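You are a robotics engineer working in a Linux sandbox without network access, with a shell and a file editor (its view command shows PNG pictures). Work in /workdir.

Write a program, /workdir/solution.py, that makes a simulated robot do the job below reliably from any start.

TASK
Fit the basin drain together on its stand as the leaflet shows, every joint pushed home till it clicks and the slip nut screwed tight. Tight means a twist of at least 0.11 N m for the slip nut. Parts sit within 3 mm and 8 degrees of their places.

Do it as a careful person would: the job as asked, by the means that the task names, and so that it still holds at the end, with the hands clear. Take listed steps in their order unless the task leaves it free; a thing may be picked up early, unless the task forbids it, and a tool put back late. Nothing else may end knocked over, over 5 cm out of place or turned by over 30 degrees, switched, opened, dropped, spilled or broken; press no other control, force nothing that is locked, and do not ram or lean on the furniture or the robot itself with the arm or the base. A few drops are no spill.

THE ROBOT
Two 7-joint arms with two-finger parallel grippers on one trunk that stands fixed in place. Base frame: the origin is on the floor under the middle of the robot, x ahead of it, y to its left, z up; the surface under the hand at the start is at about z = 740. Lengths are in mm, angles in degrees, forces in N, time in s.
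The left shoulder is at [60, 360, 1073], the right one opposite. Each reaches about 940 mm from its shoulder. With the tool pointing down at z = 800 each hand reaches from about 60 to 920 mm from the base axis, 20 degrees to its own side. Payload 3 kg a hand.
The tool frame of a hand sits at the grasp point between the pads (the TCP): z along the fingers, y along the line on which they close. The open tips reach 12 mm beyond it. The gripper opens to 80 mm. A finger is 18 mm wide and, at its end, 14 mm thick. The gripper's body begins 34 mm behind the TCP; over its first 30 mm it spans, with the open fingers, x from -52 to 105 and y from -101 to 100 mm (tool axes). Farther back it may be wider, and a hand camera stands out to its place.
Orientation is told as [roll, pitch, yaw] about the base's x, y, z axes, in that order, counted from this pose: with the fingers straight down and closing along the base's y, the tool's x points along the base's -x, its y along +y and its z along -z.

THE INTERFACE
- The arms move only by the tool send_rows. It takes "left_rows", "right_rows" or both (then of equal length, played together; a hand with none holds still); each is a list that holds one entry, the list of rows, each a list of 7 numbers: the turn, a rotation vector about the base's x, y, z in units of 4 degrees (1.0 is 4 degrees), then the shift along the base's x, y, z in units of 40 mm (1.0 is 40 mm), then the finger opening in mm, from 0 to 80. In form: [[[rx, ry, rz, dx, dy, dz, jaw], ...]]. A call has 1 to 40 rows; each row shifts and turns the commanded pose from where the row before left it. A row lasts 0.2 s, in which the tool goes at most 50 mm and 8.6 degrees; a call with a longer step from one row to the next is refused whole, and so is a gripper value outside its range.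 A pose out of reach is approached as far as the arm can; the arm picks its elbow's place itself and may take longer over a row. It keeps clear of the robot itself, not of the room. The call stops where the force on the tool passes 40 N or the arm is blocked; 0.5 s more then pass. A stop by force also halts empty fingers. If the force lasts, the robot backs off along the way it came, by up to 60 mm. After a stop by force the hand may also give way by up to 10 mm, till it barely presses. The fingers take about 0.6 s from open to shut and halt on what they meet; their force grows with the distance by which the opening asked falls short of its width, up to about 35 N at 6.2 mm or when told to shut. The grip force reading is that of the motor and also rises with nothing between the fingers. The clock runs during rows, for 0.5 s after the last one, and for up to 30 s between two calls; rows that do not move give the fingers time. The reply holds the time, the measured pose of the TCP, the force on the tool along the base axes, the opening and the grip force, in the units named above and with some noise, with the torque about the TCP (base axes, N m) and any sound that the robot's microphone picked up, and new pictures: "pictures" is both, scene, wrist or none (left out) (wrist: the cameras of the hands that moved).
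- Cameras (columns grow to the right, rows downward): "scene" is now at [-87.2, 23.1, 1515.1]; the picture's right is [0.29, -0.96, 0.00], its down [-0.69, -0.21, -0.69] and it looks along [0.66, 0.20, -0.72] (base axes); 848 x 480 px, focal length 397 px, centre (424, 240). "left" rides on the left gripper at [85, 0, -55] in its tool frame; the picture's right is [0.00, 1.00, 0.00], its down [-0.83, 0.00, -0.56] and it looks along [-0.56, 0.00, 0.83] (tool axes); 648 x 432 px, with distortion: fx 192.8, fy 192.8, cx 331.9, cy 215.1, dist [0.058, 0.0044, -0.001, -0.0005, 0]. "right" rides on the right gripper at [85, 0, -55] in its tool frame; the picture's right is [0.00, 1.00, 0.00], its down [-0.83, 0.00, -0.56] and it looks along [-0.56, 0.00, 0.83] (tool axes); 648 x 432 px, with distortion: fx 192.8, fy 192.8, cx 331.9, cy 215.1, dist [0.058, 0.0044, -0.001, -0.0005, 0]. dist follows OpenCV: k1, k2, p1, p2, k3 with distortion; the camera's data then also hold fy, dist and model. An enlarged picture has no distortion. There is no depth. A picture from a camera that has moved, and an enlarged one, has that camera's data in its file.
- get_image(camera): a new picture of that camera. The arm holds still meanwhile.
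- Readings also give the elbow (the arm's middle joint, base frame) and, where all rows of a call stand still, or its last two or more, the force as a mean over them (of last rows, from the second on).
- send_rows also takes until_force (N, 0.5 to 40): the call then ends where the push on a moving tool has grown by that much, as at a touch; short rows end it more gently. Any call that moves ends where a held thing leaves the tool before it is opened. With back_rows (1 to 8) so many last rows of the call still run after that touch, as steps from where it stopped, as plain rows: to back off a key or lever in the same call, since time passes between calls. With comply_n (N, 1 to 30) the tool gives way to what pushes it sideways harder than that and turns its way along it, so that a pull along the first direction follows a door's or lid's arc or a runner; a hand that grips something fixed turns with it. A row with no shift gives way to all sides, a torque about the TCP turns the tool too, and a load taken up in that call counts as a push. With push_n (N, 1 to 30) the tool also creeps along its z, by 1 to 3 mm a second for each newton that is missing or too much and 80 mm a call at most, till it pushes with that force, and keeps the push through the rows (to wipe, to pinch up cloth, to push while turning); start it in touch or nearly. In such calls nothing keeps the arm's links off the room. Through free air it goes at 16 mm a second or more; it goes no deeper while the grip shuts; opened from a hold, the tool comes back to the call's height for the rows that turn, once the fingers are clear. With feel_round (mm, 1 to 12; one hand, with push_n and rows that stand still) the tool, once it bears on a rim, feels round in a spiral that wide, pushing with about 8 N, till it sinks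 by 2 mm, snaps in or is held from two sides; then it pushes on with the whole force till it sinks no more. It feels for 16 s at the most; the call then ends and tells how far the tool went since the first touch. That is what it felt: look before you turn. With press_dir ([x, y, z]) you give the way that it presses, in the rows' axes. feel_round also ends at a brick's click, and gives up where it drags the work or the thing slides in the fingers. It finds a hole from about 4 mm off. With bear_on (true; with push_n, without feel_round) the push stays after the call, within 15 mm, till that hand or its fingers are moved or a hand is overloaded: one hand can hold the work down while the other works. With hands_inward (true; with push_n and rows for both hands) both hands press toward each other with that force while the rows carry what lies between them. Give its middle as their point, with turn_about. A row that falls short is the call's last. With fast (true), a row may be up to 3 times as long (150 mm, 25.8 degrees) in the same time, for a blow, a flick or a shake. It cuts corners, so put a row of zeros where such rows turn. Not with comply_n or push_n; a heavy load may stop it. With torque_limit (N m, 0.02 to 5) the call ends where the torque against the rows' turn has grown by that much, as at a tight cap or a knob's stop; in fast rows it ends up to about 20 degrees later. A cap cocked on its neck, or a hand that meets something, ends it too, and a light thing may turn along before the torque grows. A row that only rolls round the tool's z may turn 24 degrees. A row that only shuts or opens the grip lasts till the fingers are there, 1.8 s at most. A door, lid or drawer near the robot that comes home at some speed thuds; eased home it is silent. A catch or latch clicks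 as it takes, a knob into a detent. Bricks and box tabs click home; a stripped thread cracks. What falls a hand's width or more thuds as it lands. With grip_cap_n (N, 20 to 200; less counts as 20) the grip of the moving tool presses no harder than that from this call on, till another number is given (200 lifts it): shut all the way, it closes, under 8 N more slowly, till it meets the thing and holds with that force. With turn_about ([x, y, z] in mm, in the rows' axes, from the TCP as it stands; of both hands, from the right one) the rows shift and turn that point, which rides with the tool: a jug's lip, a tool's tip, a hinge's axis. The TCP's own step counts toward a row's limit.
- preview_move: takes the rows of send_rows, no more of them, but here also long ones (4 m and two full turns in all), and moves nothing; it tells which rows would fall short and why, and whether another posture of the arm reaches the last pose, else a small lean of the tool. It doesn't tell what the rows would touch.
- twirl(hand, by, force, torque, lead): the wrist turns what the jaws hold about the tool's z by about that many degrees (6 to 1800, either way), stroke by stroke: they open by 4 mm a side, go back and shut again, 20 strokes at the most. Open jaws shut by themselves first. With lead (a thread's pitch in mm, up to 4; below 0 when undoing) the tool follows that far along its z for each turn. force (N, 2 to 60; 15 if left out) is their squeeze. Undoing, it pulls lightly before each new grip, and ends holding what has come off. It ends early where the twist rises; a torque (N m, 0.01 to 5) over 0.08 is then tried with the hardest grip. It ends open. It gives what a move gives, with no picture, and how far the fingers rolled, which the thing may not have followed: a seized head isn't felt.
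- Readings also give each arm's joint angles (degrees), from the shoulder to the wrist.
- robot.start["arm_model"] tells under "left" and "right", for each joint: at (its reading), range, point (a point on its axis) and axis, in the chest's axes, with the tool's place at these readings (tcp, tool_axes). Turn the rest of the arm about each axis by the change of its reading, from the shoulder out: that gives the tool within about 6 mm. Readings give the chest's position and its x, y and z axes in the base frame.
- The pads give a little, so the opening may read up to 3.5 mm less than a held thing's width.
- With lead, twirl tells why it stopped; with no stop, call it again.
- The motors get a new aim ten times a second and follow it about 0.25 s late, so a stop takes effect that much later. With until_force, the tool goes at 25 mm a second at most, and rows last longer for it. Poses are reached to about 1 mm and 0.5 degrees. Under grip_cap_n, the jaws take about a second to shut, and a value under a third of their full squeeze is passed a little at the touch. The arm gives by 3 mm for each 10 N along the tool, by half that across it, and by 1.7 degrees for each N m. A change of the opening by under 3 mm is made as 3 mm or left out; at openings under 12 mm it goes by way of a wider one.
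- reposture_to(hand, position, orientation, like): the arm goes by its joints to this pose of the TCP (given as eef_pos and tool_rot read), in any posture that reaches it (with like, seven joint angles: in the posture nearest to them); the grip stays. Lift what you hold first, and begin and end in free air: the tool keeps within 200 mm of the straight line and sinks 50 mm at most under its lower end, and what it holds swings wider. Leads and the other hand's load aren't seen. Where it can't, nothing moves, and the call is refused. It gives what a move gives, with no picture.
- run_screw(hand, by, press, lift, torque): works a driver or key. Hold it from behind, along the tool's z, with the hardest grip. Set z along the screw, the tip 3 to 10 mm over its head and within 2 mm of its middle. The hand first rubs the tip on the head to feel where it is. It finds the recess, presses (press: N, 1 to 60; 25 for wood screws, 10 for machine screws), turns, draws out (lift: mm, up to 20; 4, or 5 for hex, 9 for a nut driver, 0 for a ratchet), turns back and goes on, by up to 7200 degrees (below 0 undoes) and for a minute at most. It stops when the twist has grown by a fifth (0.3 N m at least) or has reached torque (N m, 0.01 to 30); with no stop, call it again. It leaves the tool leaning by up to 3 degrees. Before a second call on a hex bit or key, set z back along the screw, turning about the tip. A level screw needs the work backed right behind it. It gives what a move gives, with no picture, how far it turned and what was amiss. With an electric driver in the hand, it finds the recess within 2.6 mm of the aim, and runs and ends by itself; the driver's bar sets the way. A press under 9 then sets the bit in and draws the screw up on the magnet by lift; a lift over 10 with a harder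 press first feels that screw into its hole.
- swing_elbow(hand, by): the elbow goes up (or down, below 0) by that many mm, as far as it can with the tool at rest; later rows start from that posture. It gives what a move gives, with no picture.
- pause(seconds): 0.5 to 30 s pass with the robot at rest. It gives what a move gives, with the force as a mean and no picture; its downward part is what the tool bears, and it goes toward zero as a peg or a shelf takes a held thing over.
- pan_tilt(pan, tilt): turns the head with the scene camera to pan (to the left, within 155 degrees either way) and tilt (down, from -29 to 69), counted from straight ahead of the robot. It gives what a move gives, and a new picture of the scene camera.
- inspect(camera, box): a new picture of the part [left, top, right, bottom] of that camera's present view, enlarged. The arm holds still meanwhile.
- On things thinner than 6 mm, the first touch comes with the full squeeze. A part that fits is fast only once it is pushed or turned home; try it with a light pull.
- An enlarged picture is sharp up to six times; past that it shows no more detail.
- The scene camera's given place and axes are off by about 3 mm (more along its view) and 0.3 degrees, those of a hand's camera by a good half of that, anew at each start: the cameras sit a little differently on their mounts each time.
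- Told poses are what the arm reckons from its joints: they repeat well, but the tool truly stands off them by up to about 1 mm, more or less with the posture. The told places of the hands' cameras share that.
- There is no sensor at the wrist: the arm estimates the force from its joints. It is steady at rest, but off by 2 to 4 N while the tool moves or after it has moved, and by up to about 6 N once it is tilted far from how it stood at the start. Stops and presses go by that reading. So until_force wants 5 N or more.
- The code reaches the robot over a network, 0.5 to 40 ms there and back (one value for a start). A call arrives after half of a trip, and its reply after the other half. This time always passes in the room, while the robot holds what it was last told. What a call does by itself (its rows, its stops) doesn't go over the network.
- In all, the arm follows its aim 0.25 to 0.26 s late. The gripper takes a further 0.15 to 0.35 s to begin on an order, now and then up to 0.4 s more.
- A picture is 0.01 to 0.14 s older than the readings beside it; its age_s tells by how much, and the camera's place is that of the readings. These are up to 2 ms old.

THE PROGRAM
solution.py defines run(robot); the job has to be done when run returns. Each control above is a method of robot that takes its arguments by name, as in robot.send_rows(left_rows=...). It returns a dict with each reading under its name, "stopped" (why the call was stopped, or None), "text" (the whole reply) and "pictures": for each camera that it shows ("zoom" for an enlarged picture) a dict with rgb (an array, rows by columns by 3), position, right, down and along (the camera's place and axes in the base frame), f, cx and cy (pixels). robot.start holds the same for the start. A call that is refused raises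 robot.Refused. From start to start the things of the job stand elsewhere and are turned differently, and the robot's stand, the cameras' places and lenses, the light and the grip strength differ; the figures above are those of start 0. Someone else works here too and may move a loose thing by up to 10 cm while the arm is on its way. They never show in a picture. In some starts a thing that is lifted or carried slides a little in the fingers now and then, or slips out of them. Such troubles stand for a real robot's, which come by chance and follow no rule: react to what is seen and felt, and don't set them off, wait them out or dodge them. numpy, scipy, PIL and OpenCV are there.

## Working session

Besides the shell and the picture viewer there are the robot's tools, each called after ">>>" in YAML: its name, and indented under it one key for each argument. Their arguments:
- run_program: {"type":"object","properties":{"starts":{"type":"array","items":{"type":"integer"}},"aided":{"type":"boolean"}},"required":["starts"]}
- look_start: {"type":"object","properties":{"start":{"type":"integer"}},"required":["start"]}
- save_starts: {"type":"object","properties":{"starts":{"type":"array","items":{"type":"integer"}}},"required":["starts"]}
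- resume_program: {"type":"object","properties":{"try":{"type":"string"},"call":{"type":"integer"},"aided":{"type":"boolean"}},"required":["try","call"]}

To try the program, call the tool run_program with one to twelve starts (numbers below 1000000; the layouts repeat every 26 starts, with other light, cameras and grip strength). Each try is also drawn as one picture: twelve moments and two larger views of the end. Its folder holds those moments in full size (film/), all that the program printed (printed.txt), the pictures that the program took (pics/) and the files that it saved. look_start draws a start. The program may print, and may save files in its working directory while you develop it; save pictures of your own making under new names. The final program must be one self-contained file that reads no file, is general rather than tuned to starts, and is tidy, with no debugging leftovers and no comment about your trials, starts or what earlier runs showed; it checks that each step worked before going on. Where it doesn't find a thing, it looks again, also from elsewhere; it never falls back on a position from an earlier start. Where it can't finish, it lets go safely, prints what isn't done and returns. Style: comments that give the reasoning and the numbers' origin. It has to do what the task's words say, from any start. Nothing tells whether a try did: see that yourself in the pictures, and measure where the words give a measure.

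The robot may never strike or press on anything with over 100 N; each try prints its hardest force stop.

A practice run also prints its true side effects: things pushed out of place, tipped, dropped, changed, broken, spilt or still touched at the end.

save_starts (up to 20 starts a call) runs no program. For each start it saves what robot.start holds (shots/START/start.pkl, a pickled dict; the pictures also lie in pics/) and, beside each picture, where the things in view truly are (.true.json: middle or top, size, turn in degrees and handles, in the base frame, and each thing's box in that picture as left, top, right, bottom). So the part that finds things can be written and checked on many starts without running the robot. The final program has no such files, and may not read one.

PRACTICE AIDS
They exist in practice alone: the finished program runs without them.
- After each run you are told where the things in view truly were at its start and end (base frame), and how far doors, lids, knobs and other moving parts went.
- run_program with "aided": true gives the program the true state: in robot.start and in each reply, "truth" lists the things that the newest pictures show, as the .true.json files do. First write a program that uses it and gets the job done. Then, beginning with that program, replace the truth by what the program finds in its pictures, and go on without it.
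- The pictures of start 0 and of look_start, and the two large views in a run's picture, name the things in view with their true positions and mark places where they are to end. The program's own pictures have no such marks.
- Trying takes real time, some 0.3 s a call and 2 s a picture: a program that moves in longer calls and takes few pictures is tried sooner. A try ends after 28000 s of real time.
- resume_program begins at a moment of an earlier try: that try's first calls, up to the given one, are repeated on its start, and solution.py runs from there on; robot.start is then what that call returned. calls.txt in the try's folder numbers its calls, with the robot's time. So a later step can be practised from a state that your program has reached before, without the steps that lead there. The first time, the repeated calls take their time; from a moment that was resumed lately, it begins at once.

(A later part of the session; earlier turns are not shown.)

```bash
cd /workdir/dev; sed -n 1,330p e_job.py
```

```text
# ------------------------------------------------------------------------------------------ robot

class Trouble(Exception):
    """A step did not work out; the job takes a fresh look and tries again."""


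HANDS = ('left', 'right')
PARKED = {'left': (450, 480, 1170), 'right': (450, -330, 1150)}  # there neither arm hides the bench from the head


def other(hand):
    return HANDS[hand == 'left']


class Load:
    """A part in a hand: hold is its pose in the tool frame, width the one at which it is gripped."""

    def __init__(self, hand, name, hold, width):
        self.hand, self.name, self.hold, self.width, self.part = hand, name, hold, width, PARTS[name]

    def balls(self):
        return balls_at(self.hold[None], load_balls(self.part))[0]


class Body:
    """The robot's calls, in terms of poses."""

    def __init__(self, robot):
        self.robot, self.now = robot, dict(robot.start)
        chest = pose(np.array(self.now['chest axes']).T, self.now['chest position'])
        self.arms = {hand: Arm(self.now['arm_model'][hand], chest) for hand in HANDS}
        self.lenses = dict(self.now['pictures'])
        self.mounts = {hand: inv(self.tool(hand)) @ self.camera_pose(hand) for hand in HANDS}
        self.jaws = {hand: 80.0 for hand in HANDS}
        self.load = None

    def camera_pose(self, camera):
        lens = self.lenses[camera]
        return pose(np.array([lens['right'], lens['down'], lens['along']]).T, lens['position'])

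    def tool(self, hand):
        R = Rotation.from_euler('xyz', self.now[hand + '_tool_rot'], degrees=True).as_matrix()
        return pose(R @ TOOL_DOWN, self.now[hand + '_eef_pos'])

    def joints(self, hand):
        return np.array(self.now[hand + '_joint angles'], float)

    def width(self, hand):
        return float(self.now[hand + '_grip_width'])

    def carries(self, hand):
        return self.load is not None and self.load.hand == hand

    def carried(self):
        """The pose of the part that is being carried."""
        return self.tool(self.load.hand) @ self.load.hold

    def hand_balls(self, hand):
        return np.vstack([hand_balls(self.width(hand))] + ([self.load.balls()] if self.carries(hand) else []))

    def balls(self, hand, Q=None):
        """The arm, its hand and its load as balls, as they stand or in each of the postures Q."""
        tools, links = self.arms[hand].balls(self.joints(hand)[None] if Q is None else Q)
        return np.concatenate([links, balls_at(tools, self.hand_balls(hand))], 1)

    def call(self, control, **arguments):
        try:
            reply = getattr(self.robot, control)(**arguments)
        except self.robot.Refused as refusal:
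            raise Trouble(f'{control} was refused: {refusal}') from None
        self.now.update(reply)
        if self.load and self.width(self.load.hand) < self.load.width - 12:
            self.load = None
            raise Trouble('the part slipped out of the fingers')
        return reply

    def rows(self, hand, count, turn_by=np.zeros(3), shift_by=np.zeros(3), **options):
        row = [*map(float, turn_by / 4 / count), *map(float, shift_by / 40 / count), float(self.jaws[hand])]
        return self.call('send_rows', **{hand + '_rows': [[row] * count]}, pictures='none', **options)

    def move(self, hand, T, pace=20.0, about=np.zeros(3), **options):
        """Straight to the pose T, by pace mm or 6 degrees a row; tells why the move was stopped, if it was.

        about: the point of the tool frame that goes straight while the tool turns.
        """
        tool = self.tool(hand)
        shift_by, turn_by = gap(tool @ shift(about), T @ shift(about))
        count = int(np.clip(np.ceil(max(norm(shift_by) / pace, norm(turn_by) / 6)), 1, 40))
        if about.any():
            options['turn_about'] = (tool[:3, :3] @ about).tolist()
        return self.rows(hand, count, turn_by, shift_by, **options)['stopped']

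    def aim(self, hand, T, within=0.6, tries=2):
        """Takes out what is left after a move, which ends up to 1 mm and 0.5 degrees off; a degree counts as 2 mm."""
        for _ in range(tries):
            shift_by, turn_by = gap(self.tool(hand), T)
            if max(norm(shift_by), 2 * norm(turn_by)) > within:
                self.move(hand, T)

    def set_jaws(self, hand, opening):
        if opening > 0 and self.carries(hand):
            self.load = None
        if opening != self.jaws[hand]:
            self.jaws[hand] = opening
            self.rows(hand, 1)

    def grip(self, hand, width):
        self.set_jaws(hand, 0)
        if not -5 < self.width(hand) - width < 2:  # the pads give by up to 3.5 mm
            raise Trouble('the fingers did not close on the part')

    def press(self, hand, way, force, count, **options):
        return self.rows(hand, count, push_n=force, press_dir=way.tolist(), **options)['text']

    def swing(self, hand, q):
        """To the posture q, in pieces short enough for the arm to go straight in its joints."""
        start = self.joints(hand)
        change = np.abs(q - start)
        for posture in np.linspace(start, q, 2 + int(change[:6].max() / 50))[1:] if change.max() > 3.5 else ():
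            T = self.arms[hand].chain(posture[None])[0][0]
            R = T[:3, :3] @ TOOL_DOWN
            angles = [heading(R[2, :0:-1]), -float(np.degrees(np.arcsin(np.clip(R[2, 0], -1, 1)))), heading(R[:, 0])]
            reply = self.call('reposture_to', hand=hand, position=T[:3, 3].tolist(), orientation=angles, like=posture.tolist())
            if reply['stopped']:
                raise Trouble(reply['stopped'])

    def enlarge(self, camera, low, high):
        """The enlarged picture of what lies between two directions (right, down; per unit of depth)."""
        lens = self.lenses[camera]
        size = lens['rgb'].shape[1::-1]
        low, high = (np.clip(np.array([lens['cx'], lens['cy']]) + lens['f'] * np.array(d), 0, size) for d in (low, high))
        if (high - low).min() < 20:
            raise Trouble('the camera does not see that place')
        return self.call('inspect', camera=camera, box=[int(c) for c in (*low, *high)])['pictures']['zoom']

    def look(self, hand, P, margin):
        """A view of the hand's camera that holds the points P with margin mm round them."""
        q = place(inv(self.tool(hand) @ self.mounts[hand]), P)
        depth = np.maximum(q[:, 2:], 30)
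        picture = self.enlarge(hand, ((q[:, :2] - margin) / depth).min(0), ((q[:, :2] + margin) / depth).max(0))
        return View([picture], hand_shape(self.width(hand) + 1).at(self.tool(hand)))

    def overview(self):
        """The work area from the head, in two enlarged halves: about 0.9 mm a pixel."""
        if norm(np.subtract(self.now['head pan, tilt'], (0, 42))) > 1:
            self.lenses['scene'] = self.call('pan_tilt', pan=0, tilt=42)['pictures']['scene']
        return View([self.enlarge('scene', (left, -0.18), (left + 0.665, 0.196)) for left in (-0.82, -0.34)])


# -------------------------------------------------------------------------------------- workplace

FOUND, SURE = 0.38, 0.5  # merits: what counts as having seen a part, and as leaving no doubt
WORK_AREA = (480, -320, 1150, 830)  # of the bench, as (x, y, x, y)
LOOKOUTS = (('left', 230), ('left', 540), ('right', -90))  # each hand sees a strip of it 440 mm wide
# The surest first: what is found is left out of the picture when the next is sought.
SEARCH_ORDER = ('medium pipe', 'long pipe', 'short pipe', 'cap', 'trap', 'stand', 'tee', 'adapter', 'leaflet', 'slip nut', 'tailpiece')


class Workplace(Body):
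    """Knows what stands where, and moves the arms round it."""

    def __init__(self, robot):
        super().__init__(robot)
        self.parts = dict(PARTS)  # the stand's entry grows by what is fitted
        self.at = {}              # the poses of the stand, the leaflet and the loose parts
        self.fitted = {}          # the fitted parts' poses in the stand's frame
        self.rough = set()        # what only the head has seen: its camera is off by up to 15 mm on the bench
        self.bias = np.zeros(3)   # that error, as far as the hands' cameras have shown it
        self.wall = self.front = self.stand_home = None

    def attach(self, name, seat):
        self.fitted[name] = seat
        self.parts['stand'] = make_stand(self.assembly())

    def assembly(self, *but):
        return sum((PARTS[name].shape.at(T) for name, T in self.fitted.items() if name not in but), Shape())

    def shapes(self, *but):
        return [self.parts[name].shape.at(T) for name, T in self.at.items() if name not in but]

    def others(self, *but):
        return sum(self.shapes(*but), Shape())

    def room(self, hand, *but, also=(), slack=0.0):
        clutter = Shape().box([450, -900, BENCH_Z], [1200, -330, BENCH_Z + 100])  # somebody else's things lie there
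        return Room([*self.shapes(*but), *also, clutter, Balls(self.balls(other(hand))[0])], self.wall or np.inf, slack)

    def travel(self, hand, q):
        route = find_route(self.arms[hand], self.room(hand), self.joints(hand), q, self.hand_balls(hand))
        if route is None:
            raise Trouble('no free way for the arm')
        for posture in route:
            self.swing(hand, posture)

    def park(self, hand, spot=None):
        T = self.tool(hand)
        if self.wall is None and T[1, 3] > 600:  # it may start between two studs of the wall: straight out of there first
            self.move(hand, moved(T, (600 - T[1, 3]) * EY))
        self.travel(hand, self.arms[hand].solve(pose(TOOL_DOWN, spot or PARKED[hand])[None])[0][0])

    def loose(self):
        """The names of the things that should be on the bench."""
        return [name for name in SEARCH_ORDER if name not in self.fitted and not (self.load and self.load.name == name)]

    def find(self, view, name, area, least):
        """Searches the area for the thing, and takes it down if it shows with that merit."""
        if name != 'leaflet':  # only that stands beyond the hands' reach
            area = (*area[:2], min(area[2], 1000), area[3])
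        T, merit = search(view, self.parts[name], self.others(name), area)
        if merit >= least:
            self.at[name] = T
            self.rough.add(name)

    def survey(self):
        """Parks the arms and finds every thing afresh, as somebody may have moved it."""
        for hand in HANDS:
            self.park(hand)
        view = self.overview()
        view.eye += self.bias
        doubts = dict.fromkeys(self.loose(), 0.0)
        for name, T in list(self.at.items()):
            seen, doubts[name] = confirm(view, self.parts[name], T, self.others(name), reach=9.0)
            if doubts[name] >= SURE and (name in self.rough or norm(gap(T, seen)[0]) > 8):
                self.at[name] = seen
                self.rough.add(name)
        for name, merit in doubts.items():
            if merit < SURE:  # it keeps its old place unless it shows better elsewhere: it may just be hidden
                self.find(view, name, WORK_AREA, max(FOUND, merit + 0.1))
        if self.wall is None:
            self.wall = wall_line(view, self.others())
            self.front = self.others().skin()[:, 0].min(initial=600)
        for hand, y in LOOKOUTS:
            missing = [name for name in self.loose() if name not in self.at]
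            if missing and not self.carries(hand):
                self.park(hand, (600, y, 1120))
                area = (WORK_AREA[0], y - 220, WORK_AREA[2], y + 220)
                view = self.look(hand, np.array([[x, side, BENCH_Z] for x in (520, 950) for side in area[1::2]]), 30)
                for name in missing:
                    self.find(view, name, area, FOUND)
                self.park(hand)
        self.need('stand', 'leaflet')
        if self.stand_home is None:
            self.stand_home = self.at['stand']

    def need(self, *names):
        for name in names:
            if name not in self.at:
                raise Trouble(f'the {name} is nowhere to be seen')

    def note(self, name, T):
        """Takes down a pose seen by a hand.  What the head got wrong here, it got wrong for the neighbours too."""
        error = gap(self.at[name], T)[0] * [1, 1, 0]
        if name in self.rough and norm(error) < 18:
            self.bias += error
            self.wall += error[1]
            for neighbour in self.rough:
                self.at[neighbour] = moved(self.at[neighbour], error)
        self.rough.discard(name)
        self.at[name] = T

    def see_part(self, hand, name):
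        """Refines the pose of a part on the bench with the hand's camera."""
        part, was = PARTS[name], self.at[name]
        x, y, _ = place(was, part.middle[None])[0]
        T, merit = search(self.look(hand, place(was, part.skin), 22), part, self.others(name), (x - 25, y - 25, x + 26, y + 26))
        if merit < FOUND:
            del self.at[name]
            raise Trouble(f'the {name} is not where it was')
        self.note(name, part.nearest(T, was))

    def see_stand(self, hand, near, margin=50, turned=1.0):
        """Refines the stand's pose with the hand's camera, by what lies round the points near (in its frame).

        turned: by how many degrees its heading may be off.
        """
        T = self.at['stand']
        T = shift([*T[:2, 3], BENCH_Z]) @ turn(EZ, heading(T[:3, 0]))
        view = self.look(hand, place(T, near), margin)
        others = self.others('stand') + (self.load.part.shape.at(self.carried()) if self.load else Shape())
        reach = 14.0 if 'stand' in self.rough else 7.0
        T, edges = settle(view, self.parts['stand'].shape, T, (10, 10, 2, 0.1, 0.1, turned), others, reach, pivot=place(T, near).mean(0))
        if edges < 0.4:
            raise Trouble('the stand is not where it was')
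        self.note('stand', T)
        return view

    def see_hold(self):
        """Refines the load's pose in the hand, and tells whether it has shifted.

        Between flat pads a part can slide and swivel, but hardly move across them.
        """
        load, tool = self.load, self.tool(self.load.hand)
        view = self.look(load.hand, place(self.carried(), load.part.skin), 15)

        def fit(hold):
            return settle(view, load.part.shape, tool @ hold, (5, 2, 5, 1.5, 6, 3), Shape(), 7.0, tool[:3, :3], tool[:3, 3])

        T, edges = fit(load.hold)
        if edges < 0.62:
            slips = [shift([x, 0, z]) @ turn(EY, a) for x in (-10, 0, 10) for z in (-10, 0, 10) for a in (-30, -15, 0, 15, 30)]
            T, edges = max([(T, edges + 0.04)] + [fit(slip @ load.hold) for slip in slips], key=lambda result: result[1])
        if edges < 0.4:
            raise Trouble(f'the {load.name} is not in the fingers as it was')
        shift_by, turn_by = gap(self.carried(), T)
        load.hold = inv(tool) @ load.part.nearest(T, self.carried())
        return norm(shift_by) > 3 or norm(turn_by) > 2


# -------------------------------------------------------------------------------------------- job

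class Job(Workplace):
    def __init__(self, robot):
        super().__init__(robot)
        self.retreats = {}  # for a hand that is in among things, the pose from which it came
        self.cleared = set()  # the parts that have been moved out of the way

    def approach(self, hand, T):
        """From the hover to a pose next to things: slowly, so that a touch ends the move gently."""
        self.move(hand, backed(T, HOVER - 15))
        self.retreats[hand] = self.tool(hand)
        if self.move(hand, T, until_force=14):
            raise Trouble('the hand met something on its way')
        self.aim(hand, T, 1.0)

    def let_go(self, hand):
        self.set_jaws(hand, min(80.0, self.width(hand) + 16))
        self.move(hand, backed(self.tool(hand), BACK_OFF))
        self.retreats.pop(hand, None)
```

```bash
cd /workdir/dev; sed -n 331,700p e_job.py; cat f_dev.py mkd.sh mk.sh lg.sh lib.py
```

```text
    def back_away(self):
        """Brings the hands out from among things; a carried part stays in its hand."""
        for hand in sorted(self.retreats, reverse=True):
            if not self.carries(hand) and self.jaws[hand] == 0 and self.width(hand) > 10:
                self.set_jaws(hand, min(80.0, self.width(hand) + 16))
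            self.move(hand, self.retreats.pop(hand), pace=8)

    # ---- taking a part

    def stand_places(self, name):
        """Where the stand may be for this joint, with a cost.  For a level one it can be drawn toward the right arm, and back."""
        stand = self.at['stand']
        places = [(stand, 0.0)]
        feet = np.mgrid[-70:276:23, -65:66:26, 15:16].reshape(3, -1).T
        for angle in (0, -25, -50) if JOINTS[name].level else ():
            for by in (35, 70):
                T = moved(stand, (stand @ turn(EZ, angle))[:3, 0] * by)
                if self.others('stand', name).distance(place(T, feet)).min() < 8:
                    break
                places.append((T, 0.5 + by / 100))
        return places

    def rate_fits(self, hand, name, rate_at):
        """For each place of the stand: that place, and what rate_at(arm, room, seat, stations) says with its cost added."""
        joint = JOINTS[name]
        for stand, extra in self.stand_places(name) if hand == 'right' or not joint.level else ():  # the left one holds the stand
            room = self.room(hand, name, 'stand', also=[self.parts['stand'].shape.at(stand)], slack=SLACK if self.load else 0.0)
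            stations = functools.partial(fit_stations, way=stand[:3, :3] @ joint.way, depth=joint.depth)
            costs, *rest = rate_at(self.arms[hand], room, stand @ joint.seat, stations)
            yield stand, costs + extra, *rest

    def fit_costs(self, hand, name):
        """What it costs that hand to fit the part, for each kind of grasp."""
        grasps = grasps_of(name)
        rated = self.rate_fits(hand, name, lambda arm, room, seat, stations: rate_grasps(arm, room, grasps, seat[None], stations))
        return grasps.by_kind(np.min([np.full(len(grasps.poses), np.inf)] + [costs[0] for _, costs, _ in rated], axis=0))

    def plan(self, name, to_fit=True):
        costs = {hand: self.fit_costs(hand, name) if to_fit else np.zeros(grasps_of(name).kinds.max() + 1) for hand in HANDS}
        return plan_pick(self.arms, {hand: self.room(hand, name) for hand in HANDS}, name, self.at[name], costs, self.front)

    def make_way(self, name):
        """Where no grasp serves: clears away the nearest loose part if those are to blame, else draws the trap nearer."""
        loose = {part: self.at.pop(part) for part in list(self.at) if part in JOINTS and part != name}
        blocked = self.plan(name) is not None
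        self.at.update(loose)
        if blocked:
            ends = place(np.array([self.at[name], self.at['stand'] @ JOINTS[name].seat]), PARTS[name].middle[None])[:, 0]
            for part in sorted(loose, key=lambda part: PARTS[part].shape.at(loose[part]).distance(ends).min()):
                if part not in self.cleared and self.plan(part, to_fit=False):
                    self.cleared.add(part)
                    self.take(part, to_fit=False)
                    return self.put_down()
        plan = name == 'trap' and plan_drag(self.arms, {hand: self.room(hand, name) for hand in HANDS}, self.at[name], self.front)
        if not plan:
            raise Trouble(f'no way to take the {name}')
        hand, hold, pull, posture = plan
        self.set_jaws(hand, 0)
        self.travel(hand, posture)
        self.see_part(hand, name)
        self.move(hand, backed(self.at[name] @ hold, 25))
        self.retreats[hand] = moved(self.tool(hand), 30 * EZ)
        self.move(hand, moved(self.at[name] @ hold, -8 * EZ), pace=2, until_force=5)
        self.press(hand, -EZ, 5, 20, shift_by=pull)
        self.retreats[hand] = moved(self.tool(hand), 60 * EZ)
        self.at[name] = moved(self.at[name], pull)
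        self.back_away()
        self.survey()

    def take(self, name, to_fit=True):
        """Picks the part up.  Where that grasp doesn't serve to fit it, gives the poses to put it down in."""
        grasps = grasps_of(name)
        for _ in range(5):
            self.need(name)
            plan = self.plan(name, to_fit)
            if plan is None:
                self.make_way(name)
                continue
            hand, index, posture, places, _ = plan
            width = grasps.widths[index]
            self.park(other(hand))
            self.set_jaws(hand, open_for(width))
            self.travel(hand, posture)
            self.see_part(hand, name)
            tool = self.at[name] @ grasps.poses[index]
            shift_by, turn_by = gap(self.tool(hand), backed(tool, HOVER))
            costs = rate(self.arms[hand], self.room(hand, name, slack=SLACK), pick_stations(tool[None], width))[0]
            if norm(shift_by) < 25 and norm(turn_by) < 12 and np.isfinite(costs[0]):
                break
        else:
            raise Trouble(f'no settled way to take the {name}')
        self.approach(hand, tool)
        self.grip(hand, width)
        self.load = Load(hand, name, inv(self.tool(hand)) @ self.at.pop(name), width)
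        del self.retreats[hand]
        self.move(hand, moved(self.tool(hand), 40 * EZ), pace=10)
        self.see_hold()
        return places

    def put_down(self, places=None):
        """Sets the load down in the first of the poses that the arm manages well, or wherever there is room."""
        load, hand = self.load, self.load.hand
        room = self.room(hand, slack=SLACK)
        anywhere = places is None
        if anywhere:
            places = np.concatenate(list(spare_places(room, load.part, self.front)))
        alike = grasps_of(load.name).alike
        tools = (places[:, None] @ alike).reshape(-1, 4, 4) @ inv(load.hold)
        costs, postures = rate(self.arms[hand], room, pick_stations(moved(tools, (8 if anywhere else 2) * EZ), load.width)[::-1])
        costs += np.repeat(np.linspace(0, 1.5, len(places)), len(alike))
        if not np.isfinite(costs).any():
            if anywhere:
                raise Trouble(f'no place to put the {load.name} down')
            return self.put_down()
        goal = tools[costs.argmin()] @ load.hold
        self.travel(hand, postures[costs.argmin()])
        self.see_hold()
        tool = load.part.nearest(goal, self.carried()) @ inv(load.hold)
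        self.move(hand, moved(tool, 12 * EZ), pace=10)
        self.move(hand, moved(tool, -4 * EZ), pace=2, until_force=5)
        self.at[load.name] = goal
        self.let_go(hand)
        self.park(hand)

    # ---- fitting it

    def steady_stand(self, stand, keep_clear):
        """The left hand takes the tee, as the stand slides at 5 N, and draws the stand to the pose given."""
        grasps, tee = grasps_of('tee'), self.fitted['tee']
        drawn = gap(self.at['stand'], stand)[0] * [1, 1, 0]
        room = self.room('left', also=[Balls(balls - [*drawn, -10]) for balls in keep_clear])
        costs, postures = rate_grasps(self.arms['left'], room, grasps, (self.at['stand'] @ tee)[None],
                                      lambda tools, width: pick_stations(tools, width)[:3])
        index = (costs[0] + np.abs(grasps.poses[:, 2, 3] - 7.2) / 60).argmin()  # best at the height of the push
        if np.isinf(costs[0, index]):
            raise Trouble('no way to hold the stand')
        self.set_jaws('left', open_for(grasps.widths[index]))
        self.travel('left', postures[0, index])
        self.see_stand('left', place(tee, PARTS['tee'].skin))
        self.approach('left', self.at['stand'] @ tee @ grasps.poses[index])
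        self.grip('left', grasps.widths[index])
        self.draw_stand(drawn)

    def draw_stand(self, by):
        """Slides the stand, which the left hand holds."""
        if norm(by) > 20:
            was = self.tool('left')
            self.move('left', moved(was, by * [1, 1, 0]), pace=5, until_force=20)
            by = gap(was, self.tool('left'))[0] * [1, 1, 0]
            self.at['stand'], self.retreats['left'] = moved(self.at['stand'], by), moved(self.retreats['left'], by)

    def vantage(self, tool, posture):
        """A posture near the tool's pose from which its camera sees the joint past the load and the fingers."""
        load, hand = self.load, self.load.hand
        stand, seated = self.parts['stand'].shape.at(self.at['stand']), load.part.shape.at(self.at['stand'] @ JOINTS[load.name].seat)
        steps = np.array([tool[:3, :3] @ [0, side, -back] + up * EZ
                          for back in (0, 70, 140) for side in (0, -60, 60, -110, 110) for up in (0, 50)])
        tools = moved(np.tile(tool, (len(steps), 1, 1)), steps)
        postures, free = self.arms[hand].solve(tools, posture)
        room = self.room(hand)
        free &= room.clearance(self.arms[hand].balls(postures)[1]) > 0
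        for share in (0.25, 0.5, 0.75, 1.0):  # the way from there to the joint is straight
            free &= room.around(moved(tools, (share - 1) * steps), self.hand_balls(hand)) > 8

        def in_sight(i):
            camera = tools[i] @ self.mounts[hand]
            P = stand.outline(camera[:3, 3])[0]
            P = P[seated.distance(P) < 35]
            q = place(inv(camera), P)
            screen = (hand_shape(load.width) + load.part.shape.at(load.hold)).at(tools[i]) + self.others('stand')
            seen = (np.abs(q[:, :2]) < q[:, 2:] * [1.3, 0.9]).all(1) & ~screen.hides(P, camera[:3, 3])
            return seen.mean() - norm(steps[i]) / 600

        return postures[max(np.flatnonzero(free), key=in_sight, default=0)]

    def bring(self):
        """Carries the load to where its hand sees the joint; False if it can't be fitted as it is held."""
        load, hand = self.load, self.load.hand

        def rate_at(arm, room, seat, stations):
            path = stations(seat @ grasps_of(load.name).alike @ inv(load.hold), load.width)
            return *rate(arm, room, path), np.array([tools for tools, _ in path])

        options = [(costs.min(), stand, postures[costs.argmin()], paths[:, costs.argmin()])
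                   for stand, costs, postures, paths in self.rate_fits(hand, load.name, rate_at)]
        cost, stand, posture, path = min(options, key=lambda option: option[0], default=(np.inf, None, None, None))
        if np.isinf(cost):
            return False
        if JOINTS[load.name].level:
            self.park(hand)
            self.steady_stand(stand, self.balls(hand, self.arms[hand].solve(path, posture)[0]))
        self.travel(hand, self.vantage(path[0], posture))
        return True

    def line_up(self):
        """Sees joint and load with one camera held one way, so that its errors cancel; gives the tool's pose at home."""
        load, joint = self.load, JOINTS[self.load.name]
        if load.name == 'tee':  # it stays as it is turned, and half a degree is 2 mm at the trap's far end
            self.see_stand(load.hand, PARTS['stand'].shape.skin(), 10)
        self.see_stand(load.hand, place(joint.seat, load.part.skin), turned=0.01 if load.name == 'tee' else 1.0)

        def home():
            return load.part.nearest(self.at['stand'] @ joint.seat, self.carried()) @ inv(load.hold)

        for _ in range(3):
            self.move(load.hand, moved(home(), -(joint.depth + STAND_OFF) * self.at['stand'][:3, :3] @ joint.way), pace=12)
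            if not self.see_hold():
                return home()
        raise Trouble(f'the {load.name} does not keep still in the fingers')

    def push_home(self):
        load, hand, joint = self.load, self.load.hand, JOINTS[self.load.name]
        home = self.line_up()
        way = self.at['stand'][:3, :3] @ joint.way

        def short_by():
            return gap(self.tool(hand), home)[0] @ way

        self.retreats[hand] = self.tool(hand)
        self.move(hand, moved(home, -(joint.depth + 7) * way), pace=8)
        self.aim(hand, moved(home, -(joint.depth + 7) * way))
        self.move(hand, moved(home, 3 * way), pace=2, until_force=6)
        heard = ''
        if short_by() > joint.depth / 2:  # it stands on the rim.  Inside a socket, feeling round would only cock it
            heard = self.press(hand, way, 8, 5, feel_round=5)
        for _ in range(5) if load.name == 'tee' else ():
            astray = gap(self.tool(hand), home)[1][2]
            if abs(astray) > 0.2:
                self.move(hand, turn(EZ, astray, self.carried()[:3, 3]) @ self.tool(hand))
        if joint.clicks:
            for force in (18, 30, 30):  # a joint takes up to 25 N, and friction some more
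                if 'snap' not in heard and short_by() < joint.depth / 2:
                    heard = self.press(hand, way, force, 8)
            self.press(hand, way, 1, 8)  # else the arm would spring forward when the fingers open
        elif short_by() > 5:
            self.move(hand, moved(self.tool(hand), (short_by() + 3) * way), pace=2, until_force=8)
        if 'snap' not in heard if joint.clicks else short_by() > 5:
            self.retreats[hand] = moved(self.tool(hand), (short_by() - joint.depth - STAND_OFF) * way)
            raise Trouble(f'the {load.name} did not go home')
        self.attach(load.name, NUT_LOOSE if load.name == 'slip nut' else joint.seat)
        self.let_go(hand)
        if joint.level:
            self.park(hand)
            self.draw_stand(gap(self.at['stand'], self.stand_home)[0])
            self.let_go('left')

    def fit(self, name):
        for _ in range(4):
            places = None if self.load else self.take(name)
            if places is None and self.bring():
                return self.push_home()
            self.put_down(places)
        raise Trouble(f'no grasp serves to fit the {name}')

    # ---- screwing the nut down

    def see_nut(self, hand):
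        """Refines the stand's pose, and tells how far the nut has gone down the thread."""
        nut = PARTS['slip nut']
        view = self.see_stand(hand, place(NUT_LOOSE, nut.skin))
        rest = make_stand(self.assembly('slip nut')).shape.at(self.at['stand'])
        fits = [settle(view, nut.shape, self.at['stand'] @ NUT_LOOSE @ shift(-down * EZ), (0.5, 0.5, 5, 0.3, 0.3, 0.1), rest, 4.0)
                for down in (0, NUT_TRAVEL / 2, NUT_TRAVEL)]
        T, edges = max(fits, key=lambda result: result[1])
        if edges < 0.4:
            raise Trouble('the slip nut is not on its thread')
        self.attach('slip nut', shift([*NUT_LOOSE[:2, 3], (inv(self.at['stand']) @ T)[2, 3]]))
        return NUT_LOOSE[2, 3] - self.fitted['slip nut'][2, 3]

    def tighten(self):
        def centre():  # high on the nut: the adapter's collar below is just as wide
            return place(self.at['stand'] @ NUT_LOOSE, np.zeros((1, 3)))[0] * [1, 1, 0] + (BENCH_Z + NUT_LOOSE[2, 3] + 14) * EZ

        stand = make_stand(self.assembly('slip nut')).shape.at(self.at['stand'])
        plan = plan_strokes(self.arms, {hand: self.room(hand, 'stand', also=[stand]) for hand in HANDS}, centre())
        if plan is None:
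            raise Trouble('no way to turn the slip nut')
        hand, first, arc, posture = plan
        axis, was = NUT_AHEAD * EZ, centre()
        self.set_jaws(hand, 72)
        self.travel(hand, posture)
        down = float(np.clip(self.see_nut(hand), 0, NUT_TRAVEL))
        first = moved(first, centre() - was)
        self.approach(hand, moved(first, -down * EZ))
        turned, stalls = 0.0, 0
        while stalls < 2 and turned < 360 * NUT_TRAVEL / NUT_PITCH + 540:
            self.grip(hand, 54)
            start = self.tool(hand)
            # The torque's reading wanders by up to 0.3 N m, so a rise of 0.4 N m is at least the 0.11 asked.
            # It counts only where it stops two strokes running at their outset.
            stopped = self.move(hand, turn(EZ, -arc, place(start, axis[None])[0]) @ start, about=axis, torque_limit=0.4)
            angle = norm(gap(start, self.tool(hand))[1])
            turned, stalls = turned + angle, stalls + 1 if stopped and angle < 12 else 0
            self.set_jaws(hand, NUT_OPEN)
            self.move(hand, moved(first, -min(down + NUT_PITCH * turned / 360, NUT_TRAVEL) * EZ), about=axis)
        self.back_away()
        if stalls < 2 or self.see_nut(hand) < NUT_TRAVEL - 2.5:
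            raise Trouble('the slip nut did not come tight')

    # ---- the whole

    def persist(self, step, tries=8):
        """Does a step after a fresh look at the bench, again if need be; gives what stands in its way, or None."""
        for _ in range(tries):
            try:
                self.back_away()
                self.survey()
                return step()
            except Trouble as trouble:
                last = trouble
        return last


def run(robot):
    job = Job(robot)
    steps = {f'fit the {name}': functools.partial(job.fit, name) for name in JOINTS}
    steps = list(steps.items())
    steps.insert(list(JOINTS).index('slip nut') + 1, ('tighten the slip nut', job.tighten))
    for done, (_, step) in enumerate(steps):
        trouble = job.persist(step)
        if trouble:
            print(f'Stopped, as {trouble}.  Not done:', '; '.join(words for words, _ in steps[done:]))
            break
    job.persist(lambda: job.load and job.put_down(), tries=2)


# ============ development wrapper
import pickle, time, traceback, base64
np.set_printoptions(precision=1,suppress=True,linewidth=250)
TN={'stand':'drain stand','medium pipe':'medium drain pipe','tee':'sanitary tee','long pipe':'long drain pipe','trap':'drain trap','adapter':'trap adapter','tailpiece':'chrome tailpiece','slip nut':'slip nut','short pipe':'short drain pipe','cap':'test cap'}
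class D: truths={}; f=None; n=0; truth={}; name=''; job=None; k=0; view=None; im=None
def log(*a): print(*a,file=D.f,flush=True)
def tr(*names): return ' | '.join('%s %s y%s t%s'%(n[:4],[int(c) for c in D.truth[TN[n]]['centre']],D.truth[TN[n]]['yaw'],D.truth[TN[n]]['tilt']) for n in names if TN.get(n) in D.truth)
class Spy:
    def __init__(s,r): s.r=r; s.start=r.start; s.Refused=r.Refused
    def __getattr__(s,c):
        def f(**k):
            D.n+=1
            try: r=getattr(s.r,c)(**k)
            except s.r.Refused as e: D.n-=1; log('REFUSED',c,k,e); raise
            for t in r.get('truth') or []: D.truth[t['name']]=t
            if c=='inspect': D.truths[D.n]=dict(D.truth)
            if c in('send_rows','reposture_to','twirl'):
                h=k.get('hand') or ('left' if 'left_rows' in k else 'right')
                o={a:np.round(b,2).tolist() for a,b in k.items() if a not in('hand','left_rows','right_rows','pictures','position','orientation','like','press_dir','turn_about')}
                known=('t:','left_','right_','chest','head','left joints','right joints','stops so far','truth')
                extra=[l.replace('the force on the tool changed by as much as was asked','FORCE').split('; the commanded')[0] for l in r['text'].split('\n') if l and not l.startswith(known)]
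                dq=' dq%.0f'%np.abs(np.array(k['like'])-r[h+'_joint angles']).max() if 'like' in k else ''
                log('  %d %s %s t%.0f'%(D.n,c[:4],h[0],r['t']),o or '',np.array(r[h+'_eef_pos']),np.array(r[h+'_tool_rot']),'F',np.array(r[h+'_ft_force']),'w%.1f'%r[h+'_grip_width']+dq,extra or '',tr(D.name,'stand') if o or extra else '')
            return r
        return f
def rgb_of(v):
    l,a,b=cv2.split(v.tones); g=l-(a-b)/3
    return np.clip(np.exp(np.dstack([g-b,g,g+a]))-10,0,255).astype(np.uint8).copy()
def flush():
    if D.view is not None: cv2.imwrite('v%03d.jpg'%D.k,D.im)
    D.view=None
def mark(v,shape,others=Shape(),col=(0,255,0)):
    if v is not D.view:
        flush(); D.view=v; D.im=rgb_of(v); D.k=D.n
    for u in v.pixels(v.outline(shape,others)[0]): cv2.circle(D.im,tuple(int(x) for x in np.round(u*16)),10,col,-1,cv2.LINE_AA,4)
def wrap(cls,name,after):
    old=getattr(cls,name) if isinstance(cls,type) else cls[name]
    def new(*a,**k):
        t=time.process_time(); r=old(*a,**k); after(r,time.process_time()-t,*a,**k); return r
    if isinstance(cls,type): setattr(cls,name,new)
    else: cls[name]=new
def pname(part): return next((n for n,p in PARTS.items() if p is part),'stand')
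def err(n,T):
    c=place(T,(np.array([102.5,0,23.5]) if n=='stand' else PARTS[n].middle)[None])[0]
    return '%s err%s'%(c,c-D.truth[TN[n]]['centre'] if TN.get(n) in D.truth else '')
def a_search(r,t,view,part,others,area):
    log('search',pname(part),'m%.2f'%r[1],'' if r[0] is None else err(pname(part),r[0]),'%.1fs'%t)
    mark(view,part.shape.at(r[0] if r[0] is not None else np.eye(4)),others)
def a_settle(r,t,view,shape,T,play,others,*a,**k):
    if play is not ON_BENCH:
        n=next((n for n,p in PARTS.items() if p.shape is shape),'stand'); d,w=gap(T,r[0])
        log('settle',n,'v%03d e%.2f'%(D.n,r[1]),'moved',d,w,err(n,r[0]),'yaw%.1f'%heading(r[0][:3,0])); mark(view,shape.at(r[0]),others,(0,255,0) if n=='stand' else (255,0,255))
def a_plan(r,t,arms,rooms,name,T,*a):
    log('plan',name,None if r is None else (r[0],'cost %.1f'%r[4],'hold',grasps_of(name).poses[r[1]][:3,3],'z',grasps_of(name).poses[r[1]][:3,2],'q',r[2].round(),None if r[3] is None else r[3][0][:3,3]),'%.1fs'%t)
G=globals(); wrap(G,'search',a_search); wrap(G,'settle',a_settle); wrap(G,'plan_pick',a_plan)
_persist=Job.persist
def persist(self,step,tries=8):
    name=getattr(step,'args',['tighten' if getattr(step,'__name__','')=='tighten' else 'end'])[0]
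    if D.skip and name!=D.skip: return None
    D.skip=None
    D.name={'tighten':'slip nut'}.get(name,name); D.job=self; log('=====',name,'call',D.n,'cpu %.0f'%time.process_time())
    st={k:v for k,v in self.__dict__.items() if k not in('robot','now','parts','arms')}
    st['lenses']={k:{**v,'rgb':v['rgb'].shape} for k,v in st['lenses'].items()}
    if self.load is None: pickle.dump((st,D.model,name),open('state_%d.pkl'%D.n,'wb'))
    return _persist(self,step,min(tries,G.get('TRIES',8)))
Job.persist=persist; D.skip=None; D.troubles=[]
def t_init(self,*a):
    Exception.__init__(self,*a); log('TROUBLE',D.n,*a); D.troubles.append('%d %s'%(D.n,a[0]))
Trouble.__init__=t_init
def a_strokes(r,t,*a): log('strokes',None if r is None else (r[0],r[2],r[1][:3,2],r[3].round()),'%.1fs'%t)
wrap(G,'plan_strokes',a_strokes)
wrap(Job,'see_nut',lambda r,t,*a: log('nut down %.1f'%r))
def a_confirm(r,t,view,part,T,others,reach=6.0):
    if reach==9.0: D.conf.append('%s %.2f'%(pname(part)[:3],r[1]))
D.conf=[]; wrap(G,'confirm',a_confirm)
def a_survey(r,t,self): log('survey',' '.join(D.conf),'bias',self.bias,'wall %.0f'%self.wall); D.conf=[]
wrap(Workplace,'survey',a_survey)
_run=run; _init=Job.__init__
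def run(robot):
    D.f=open('log.txt','w'); spy=Spy(robot)
    for t in robot.start.get('truth') or []: D.truth[t['name']]=t
    if 'STATE' in G:
        st,D.model,D.skip=pickle.loads(base64.b64decode(STATE)); D.n=CALL
        st['lenses']={k:{**v,'rgb':np.zeros(v['rgb'],np.uint8)} for k,v in st['lenses'].items()}
        spy.start={**robot.start,'arm_model':D.model,'pictures':st['lenses']}
        def init(self,r):
            _init(self,r); self.__dict__.update(st)
            self.parts['stand']=make_stand(sum((PARTS[n].shape.at(T) for n,T in self.fitted.items()), Shape()))
        Job.__init__=init
    else: D.model=robot.start['arm_model']
    try: _run(spy)
    except Exception: log(traceback.format_exc()); print(traceback.format_exc()[-400:])
    pickle.dump(D.truths,open('truths.pkl','wb')); flush(); log('cpu %.0f'%time.process_time()); print('; '.join(D.troubles)[:200])
#!/bin/bash
# mkd.sh [state.pkl] [extra.py] : dev build
cd /workdir/dev; cat a_geom.py b_arm.py c_vision.py d_plan.py e_job.py f_dev.py > ../solution.py
for a in "$@"; do case $a in *.pkl) n=${a##*_}; echo "STATE='$(base64 -w0 $a)'; CALL=${n%.pkl}" >> ../solution.py;; *) cat $a >> ../solution.py;; esac; done
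python3 -m py_compile ../solution.py
#!/bin/bash
# usage: mk.sh files... -> solution.py
cd /workdir/dev; cat "$@" > ../solution.py
#!/bin/bash
# lg.sh [pattern-from] : log of the last run from the pattern on
d=${2:-$(ls -d /workdir/runs/* | tail -1)}; echo $d; sed -n "/${1:-=====}/,\$p" $d/log.txt | grep -v '^ *[~^]*$' | grep -v '^  File\|^    ' | cut -c1-${W:-300}
import pickle,time,glob,sys,os
exec(''.join(open('/workdir/dev/'+f).read() for f in ['a_geom.py','b_arm.py','c_vision.py','d_plan.py'] if os.path.exists('/workdir/dev/'+f)))
np.set_printoptions(precision=2,suppress=True,linewidth=200)
TN={'stand':'drain stand','medium pipe':'medium drain pipe','tee':'sanitary tee','long pipe':'long drain pipe','trap':'drain trap','adapter':'trap adapter','tailpiece':'chrome tailpiece','slip nut':'slip nut','short pipe':'short drain pipe','cap':'test cap','leaflet':'leaflet'}
def centre(n,T): return place(T,(np.array([102.5,0,23.5]) if n=='stand' else PARTS[n].middle)[None])[0]
def rgb_of(v):
    l,a,b=cv2.split(v.tones); g=l-(a-b)/3
    return np.clip(np.exp(np.dstack([g-b,g,g+a]))-10,0,255).astype(np.uint8).copy()
def draw(v,im,shape,others=Shape(),col=(0,255,0)):
    P,_=v.outline(shape,others)
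    for u in v.pixels(P): cv2.circle(im,tuple(int(x) for x in np.round(u*16)),10,col,-1,cv2.LINE_AA,4)
```

```bash
cd /workdir/dev; W=250 ./lg.sh "===== tee" ../runs/023_start37 | head -70
```

```text
../runs/023_start37
===== tee call 27 cpu 12
  28 repo l t53  [ 700.6  423.1 1089. ] [ 1.3 -7.6 -3.5] F [0.  0.  0.8] w62.6 dq3  
  29 repo l t55  [ 450.4  479.3 1169.7] [ 0.  -0.4 -0.1] F [-1.4  1.9  0.2] w62.6 dq1  
search tailpiece m0.48 [768.8 441.4 795. ] err[ 3.8  0.4 -0. ] 0.3s
survey lon 0.72 sho 0.79 cap 0.71 tra 0.75 sta 0.60 tee 0.77 ada 0.81 lea 0.79 sli 0.81 tai 0.47 bias [7.4 0.3 0. ] wall 730
plan tee ('left', 'cost 3.5', 'hold', array([ 0.,  3., 53.]), 'z', array([-0., -1., -0.]), 'q', array([ -17.,   49.,    0.,   76.,    0.,   55., -179.]), array([744.5, -40.2, 795. ])) 0.9s
  32 send l t59  [ 449.6  480.1 1169.8] [ 0.  -0.1 -0.1] F [0.4 0.2 1. ] w76.7  
  33 repo l t62  [ 645.   539.8 1075.4] [ -0.3   0.2 -81. ] F [-1.3  0.5  1.2] w76.7 dq1  
  34 repo l t65  [769.6 578.1 855. ] [  -0.1   -0.5 -161.5] F [-0.7 -1.2  0.5] w76.7 dq2  
search tee m0.56 [705.6 574.8 767.2] err[-1.4  0.8 -0.8] 1.3s
  36 send l t67  [761.  574.1 840. ] [   0.1    0.  -161.4] F [-1.2 -0.3  1.2] w76.7  
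  37 send l t70 {'until_force': 14} [761.6 574.8 770.9] [   0.1    0.  -161.4] F [-1.5 -0.8  1.3] w76.7  tee [707, 574, 768] y109.0 t90 | stan [831, 182, 763] y-112.0 t0
  38 send l t72  [761.6 574.8 770.8] [   0.1   -0.1 -161.3] F [-1.4 -0.7  1.2] w56.2  
  39 send l t73  [761.8 575.  810.6] [   0.1    0.  -161.3] F [-0.1 -0.7  0.2] w56.2  
settle tee v040 e0.71 moved [-0.9 -0.8  1.6] [-0.4  1.1 -0.4] [705.  574.2 808.5] err[-2.   0.2  0.5] yaw108.1
  41 repo l t75  [ 704.6  557.1 1010.2] [   0.1   -0.1 -161.3] F [-1.8  0.  -0.1] w56.2 dq1  
  42 repo l t77  [773.3 327.9 912. ] [ -37.8   27.9 -157.2] F [-0.8 -1.4 -0.1] w56.2 dq1  
  43 repo l t80  [741.8 -40.1 890.8] [150.3  88.8   0.3] F [-1.8 -3.3 -0.4] w56.2 dq1  
settle tee v044 e0.69 moved [1.5 0.9 0.1] [ 0.4 -0.3 -0. ] [737.5 -23.1 836.7] err[ 1.5  1.9 -1.3] yaw120.0
  45 send l t81  [740.6 -42.2 862. ] [112.8  89.1 -37.2] F [-1.3 -3.7  0.1] w56.2  
  46 send l t84 {'until_force': 5} [740.9 -41.3 847.9] [148.3  88.8  -1.6] F [-2.3 -2.2  1. ] w56.2 ['stopped in row 9 (left hand): FORCE'] tee [735, -26, 796] y120.0 t1 | stan [831, 182, 763] y-112.0 t0
  47 send l t85  [740.8 -41.4 847.9] [148.2  88.8  -1.8] F [-2.5 -2.3  1.1] w72.1  
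  48 send l t86  [697.  -66.4 846.9] [147.8  88.8  -2.2] F [-0.6 -2.9  0.3] w72.1  
  49 repo l t87  [684.6 -57.8 896.5] [146.8  88.8  -3.2] F [-0.3 -2.4  0.8] w72.1 dq0  
  50 repo l t90  [ 654.   342.5 1056.8] [ 28.6  38.1 -51.3] F [-1.  -1.8  1.6] w72.1 dq0  
  51 repo l t92  [ 449.7  479.9 1170. ] [-0.2 -0.3  0.2] F [-0.3  0.5  0.9] w72.1 dq1  
plan tee ('left', 'cost 0.1', 'hold', array([ 0.5, -0.5, 55.9]), 'z', array([-0.2,  0.2, -1. ]), 'q', array([ 24.,  53.,   2.,  59.,  14.,  66., -85.]), None) 0.4s
  52 send l t94  [ 450.   479.8 1170. ] [-0.1 -0.1  0.1] F [-0.2  0.1  0.9] w76.1  
  53 repo l t96  [ 688.8  288.1 1118.6] [ -3.3  -6.  -53.2] F [-0.8  0.   0.6] w76.1 dq1  
  54 repo l t99  [750.8 -18.2 933.3] [  -0.1  -14.9 -105. ] F [-1.7  0.7  0.3] w76.1 dq1  
search tee m0.58 [736.  -25.8 794.5] err[ 1.   0.2 -0.5] 1.2s
  56 send l t102  [749.9 -22.4 918. ] [   0.   -15.3 -105.1] F [-2.   0.4  0.3] w76.1  
  57 send l t105 {'until_force': 14} [744.6 -40.3 850.1] [   0.   -15.3 -105.1] F [-0.7  0.1  2.4] w76.1 ['heard: thud, thud'] tee [701, -63, 795] y99.0 t0 | stan [831, 182, 763] y-112.0 t0
  58 send l t106  [744.7 -40.2 850.3] [   0.   -15.3 -105.1] F [-0.7 -0.1  2.4] w0.0  
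TROUBLE 58 the fingers did not close on the part
  59 send l t109  [750.3 -22.2 917.6] [   0.   -15.3 -105.1] F [-2.1  0.6  0.5] w0.0  
  60 repo l t111  [ 691.6  284.7 1111.9] [ -3.2  -5.4 -53.8] F [-0.6 -0.3  0.8] w0.0 dq0  
  61 repo l t113  [ 449.4  479.9 1170.2] [-0.1 -0.2  0.1] F [ 0.  -0.8 -0.2] w0.0 dq1  
search long pipe m0.00  0.1s
search tee m0.72 [698.6 -62.7 794.7] err[-2.4  0.3 -0.3] 1.8s
search tailpiece m0.43 [760.9 439.  795. ] err[-4.1 -2.  -0. ] 0.4s
survey lon 0.03 sho 0.79 cap 0.72 tra 0.59 sta 0.60 ada 0.81 lea 0.79 sli 0.81 tai 0.43 tee 0.08 bias [-0.3 -2.1  0. ] wall 728
plan tee ('left', 'cost 0.1', 'hold', array([ 0.7, -0.4, 48.9]), 'z', array([-0.2,  0.1, -1. ]), 'q', array([ 29.,  50.,   2.,  66.,  15.,  63., -89.]), None) 0.4s
  64 send l t118  [ 449.5  479.9 1170. ] [-0.2  0.   0.1] F [-0.2 -0.5  0.8] w76.4  
  65 repo l t120  [ 675.   266.5 1110. ] [ -3.8  -5.9 -56.6] F [-2.2 -0.7  0. ] w76.4 dq1  
  66 repo l t122  [708.7 -59.1 925.2] [   0.2  -14.8 -111.6] F [-1.9  0.   0.8] w76.4 dq1  
search tee m0.61 [701.7 -63.9 794.4] err[ 0.7 -0.9 -0.6] 1.3s
  68 send l t124  [712.1 -62.9 912.5] [   0.   -15.5 -111.5] F [-0.1  0.   1.7] w76.4  
  69 send l t127 {'until_force': 14} [704.6 -80.8 842.6] [  -0.2  -15.  -111.4] F [-1.   0.7  1.2] w76.4  tee [701, -63, 795] y99.0 t0 | stan [831, 182, 763] y-112.0 t0
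  70 send l t129  [704.5 -80.7 842.4] [  -0.2  -15.  -111.4] F [-1.   0.8  1. ] w57.0  
  71 send l t130  [704.3 -80.7 882.4] [  -0.2  -15.  -111.4] F [-1.   0.2 -0.5] w57.0  
settle tee v072 e0.76 moved [ 0.8 -0.   0.4] [-0.3  0.2  0.3] [702.2 -63.9 834.7] err[ 1.2  0.1 -0.3] yaw99.0
  73 repo l t134  [ 805.   364.4 1016.6] [ -0.1 -14.6  37.6] F [-0.5 -1.4  0.4] w57.0 dq1  
settle stand v074 e0.72 moved [-0.9  0.9 -1.7] [ 0.   0.  -0.2] [832.8 184.  761.7] err[ 1.8  2.  -1.3] yaw-111.8
settle stand v075 e0.62 moved [ 1.   0.3 -2. ] [0. 0. 0.] [833.8 184.3 761.5] err[ 2.8  2.3 -1.5] yaw-111.8
  76 send l t137  [872.9 277.8 968. ] [  0.  -14.6  38.1] F [ 0.3 -0.1 -0.5] w57.0  
settle tee v077 e0.70 moved [ 0.4 -0.  -0.3] [-0.3  0.1 -0.1] [866.2 262.2 920.1] err[ 1.2  1.2 -0.9] yaw-111.5
  78 send l t138  [872.3 279.3 952.8] [ -0.1 -14.6  38.1] F [-0.6  0.3  0.8] w57.0  
  79 send l t139  [871.3 278.5 952.8] [ -0.1 -14.7  37.6] F [ 0.6 -1.3 -1.9] w57.0  
  80 send l t139  [872.3 278.6 952.4] [  0.  -14.6  37.6] F [-0.7 -1.5 -0.3] w57.0  
  81 send l t141 {'until_force': 6} [872.8 278.4 943.5] [  0.4 -14.5  37.9] F [-0.1 -1.   0.9] w57.0 ['stopped in row 8 (left hand): FORCE'] tee [865, 261, 896] y-111.0 t1 | stan [831, 182, 763] y-112.0 t0
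  82 send l t148 {'push_n': 8, 'feel_round': 5} [868.8 276.3 931.7] [  0.2 -15.6  38.1] F [-1.  -1.   3.3] w57.0 ['the left tool went since the first touch: [-4.0, -2.0, -11.6]', 'stopped in row 5 (left hand): it sank and bears again, or is held from
  83 send l t149  [868.8 276.4 931.6] [  0.1 -15.5  37.6] F [-0.1 -0.9  2.9] w57.0  
  84 send l t151 {'push_n': 18} [869.1 276.6 930.1] [  0.1 -15.5  37.5] F [-2.1 -0.1 17.1] w57.0  tee [863, 260, 882] y-112.0 t1 | stan [831, 182, 763] y-112.0 t0
  85 send l t153 {'push_n': 30} [870.3 278.5 929.4] [  0.  -16.   37.6] F [-0.6  4.9 29.5] w57.0 ['heard: snap'] tee [863, 261, 882] y-112.0 t0 | stan [831, 182, 763] y-112.0 t0
  86 send l t155 {'push_n': 1} [869.2 278.4 929.4] [  0.  -15.9  37.8] F [ 2.6  2.7 -0.5] w57.0  tee [862, 261, 882] y-111.0 t0 | stan [831, 181, 763] y-111.0 t0
  87 send l t157  [869.2 278.4 929.3] [  0.  -15.9  37.8] F [ 0.3 -0.7 -0.2] w72.9  
  88 send l t158  [858.4 267.6 977.5] [  0.3 -15.5  37.7] F [-0.5 -2.3 -0.6] w72.9  
===== long pipe call 88 cpu 25
```

```bash
cd /workdir/runs/023_start37; ls; ls film; cat printed.txt | head -20; sed -n 40,60p calls.txt | cut -c1-200
```

```text
calls.txt
film
film.png
log.txt
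pics
printed.txt
solution.py
state_0.pkl
state_183.pkl
state_27.pkl
state_88.pkl
truths.pkl
v005.jpg
v009.jpg
v015.jpg
v017.jpg
v019.jpg
v031.jpg
v035.jpg
v040.jpg
v044.jpg
v055.jpg
v063.jpg
v067.jpg
v072.jpg
v074.jpg
v075.jpg
v077.jpg
v092.jpg
v096.jpg
v100.jpg
v102.jpg
v105.jpg
v109.jpg
v112.jpg
v114.jpg
v117.jpg
v121.jpg
v124.jpg
v126.jpg
v129.jpg
v133.jpg
v136.jpg
v138.jpg
v141.jpg
v145.jpg
v148.jpg
v150.jpg
v153.jpg
v157.jpg
v160.jpg
v162.jpg
v165.jpg
v169.jpg
v172.jpg
v175.jpg
v178.jpg
v182.jpg
v185.jpg
v187.jpg
v190.jpg
v194.jpg
00_0s.png
01_22s.png
02_42s.png
03_65s.png
04_84s.png
05_102s.png
06_127s.png
07_151s.png
08_178s.png
09_225s.png
10_266s.png
11_298s.png
Stopped, as the long pipe is nowhere to be seen.  Not done: fit the long pipe; fit the trap; fit the adapter; fit the tailpiece; fit the slip nut; tighten the slip nut; fit the short pipe; fit the cap
58 the fingers did not close on the part; 96 the long pipe is not where it was; 110 the long pipe is nowhere to be seen; 122 the long pipe is nowhere to be seen; 134 the long pipe is nowhere to be see
40 73.0 s inspect
41 74.7 s reposture_to
42 77.0 s reposture_to
43 80.1 s reposture_to
44 80.1 s inspect
45 81.2 s send_rows
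46 83.7 s send_rows
47 84.8 s send_rows
48 86.1 s send_rows
49 87.3 s reposture_to
50 90.0 s reposture_to
51 91.9 s reposture_to
52 93.9 s send_rows
53 96.5 s reposture_to
54 99.1 s reposture_to
55 99.2 s inspect
56 101.9 s send_rows
57 105.2 s send_rows
58 106.5 s send_rows
59 108.8 s send_rows
60 110.8 s reposture_to
```

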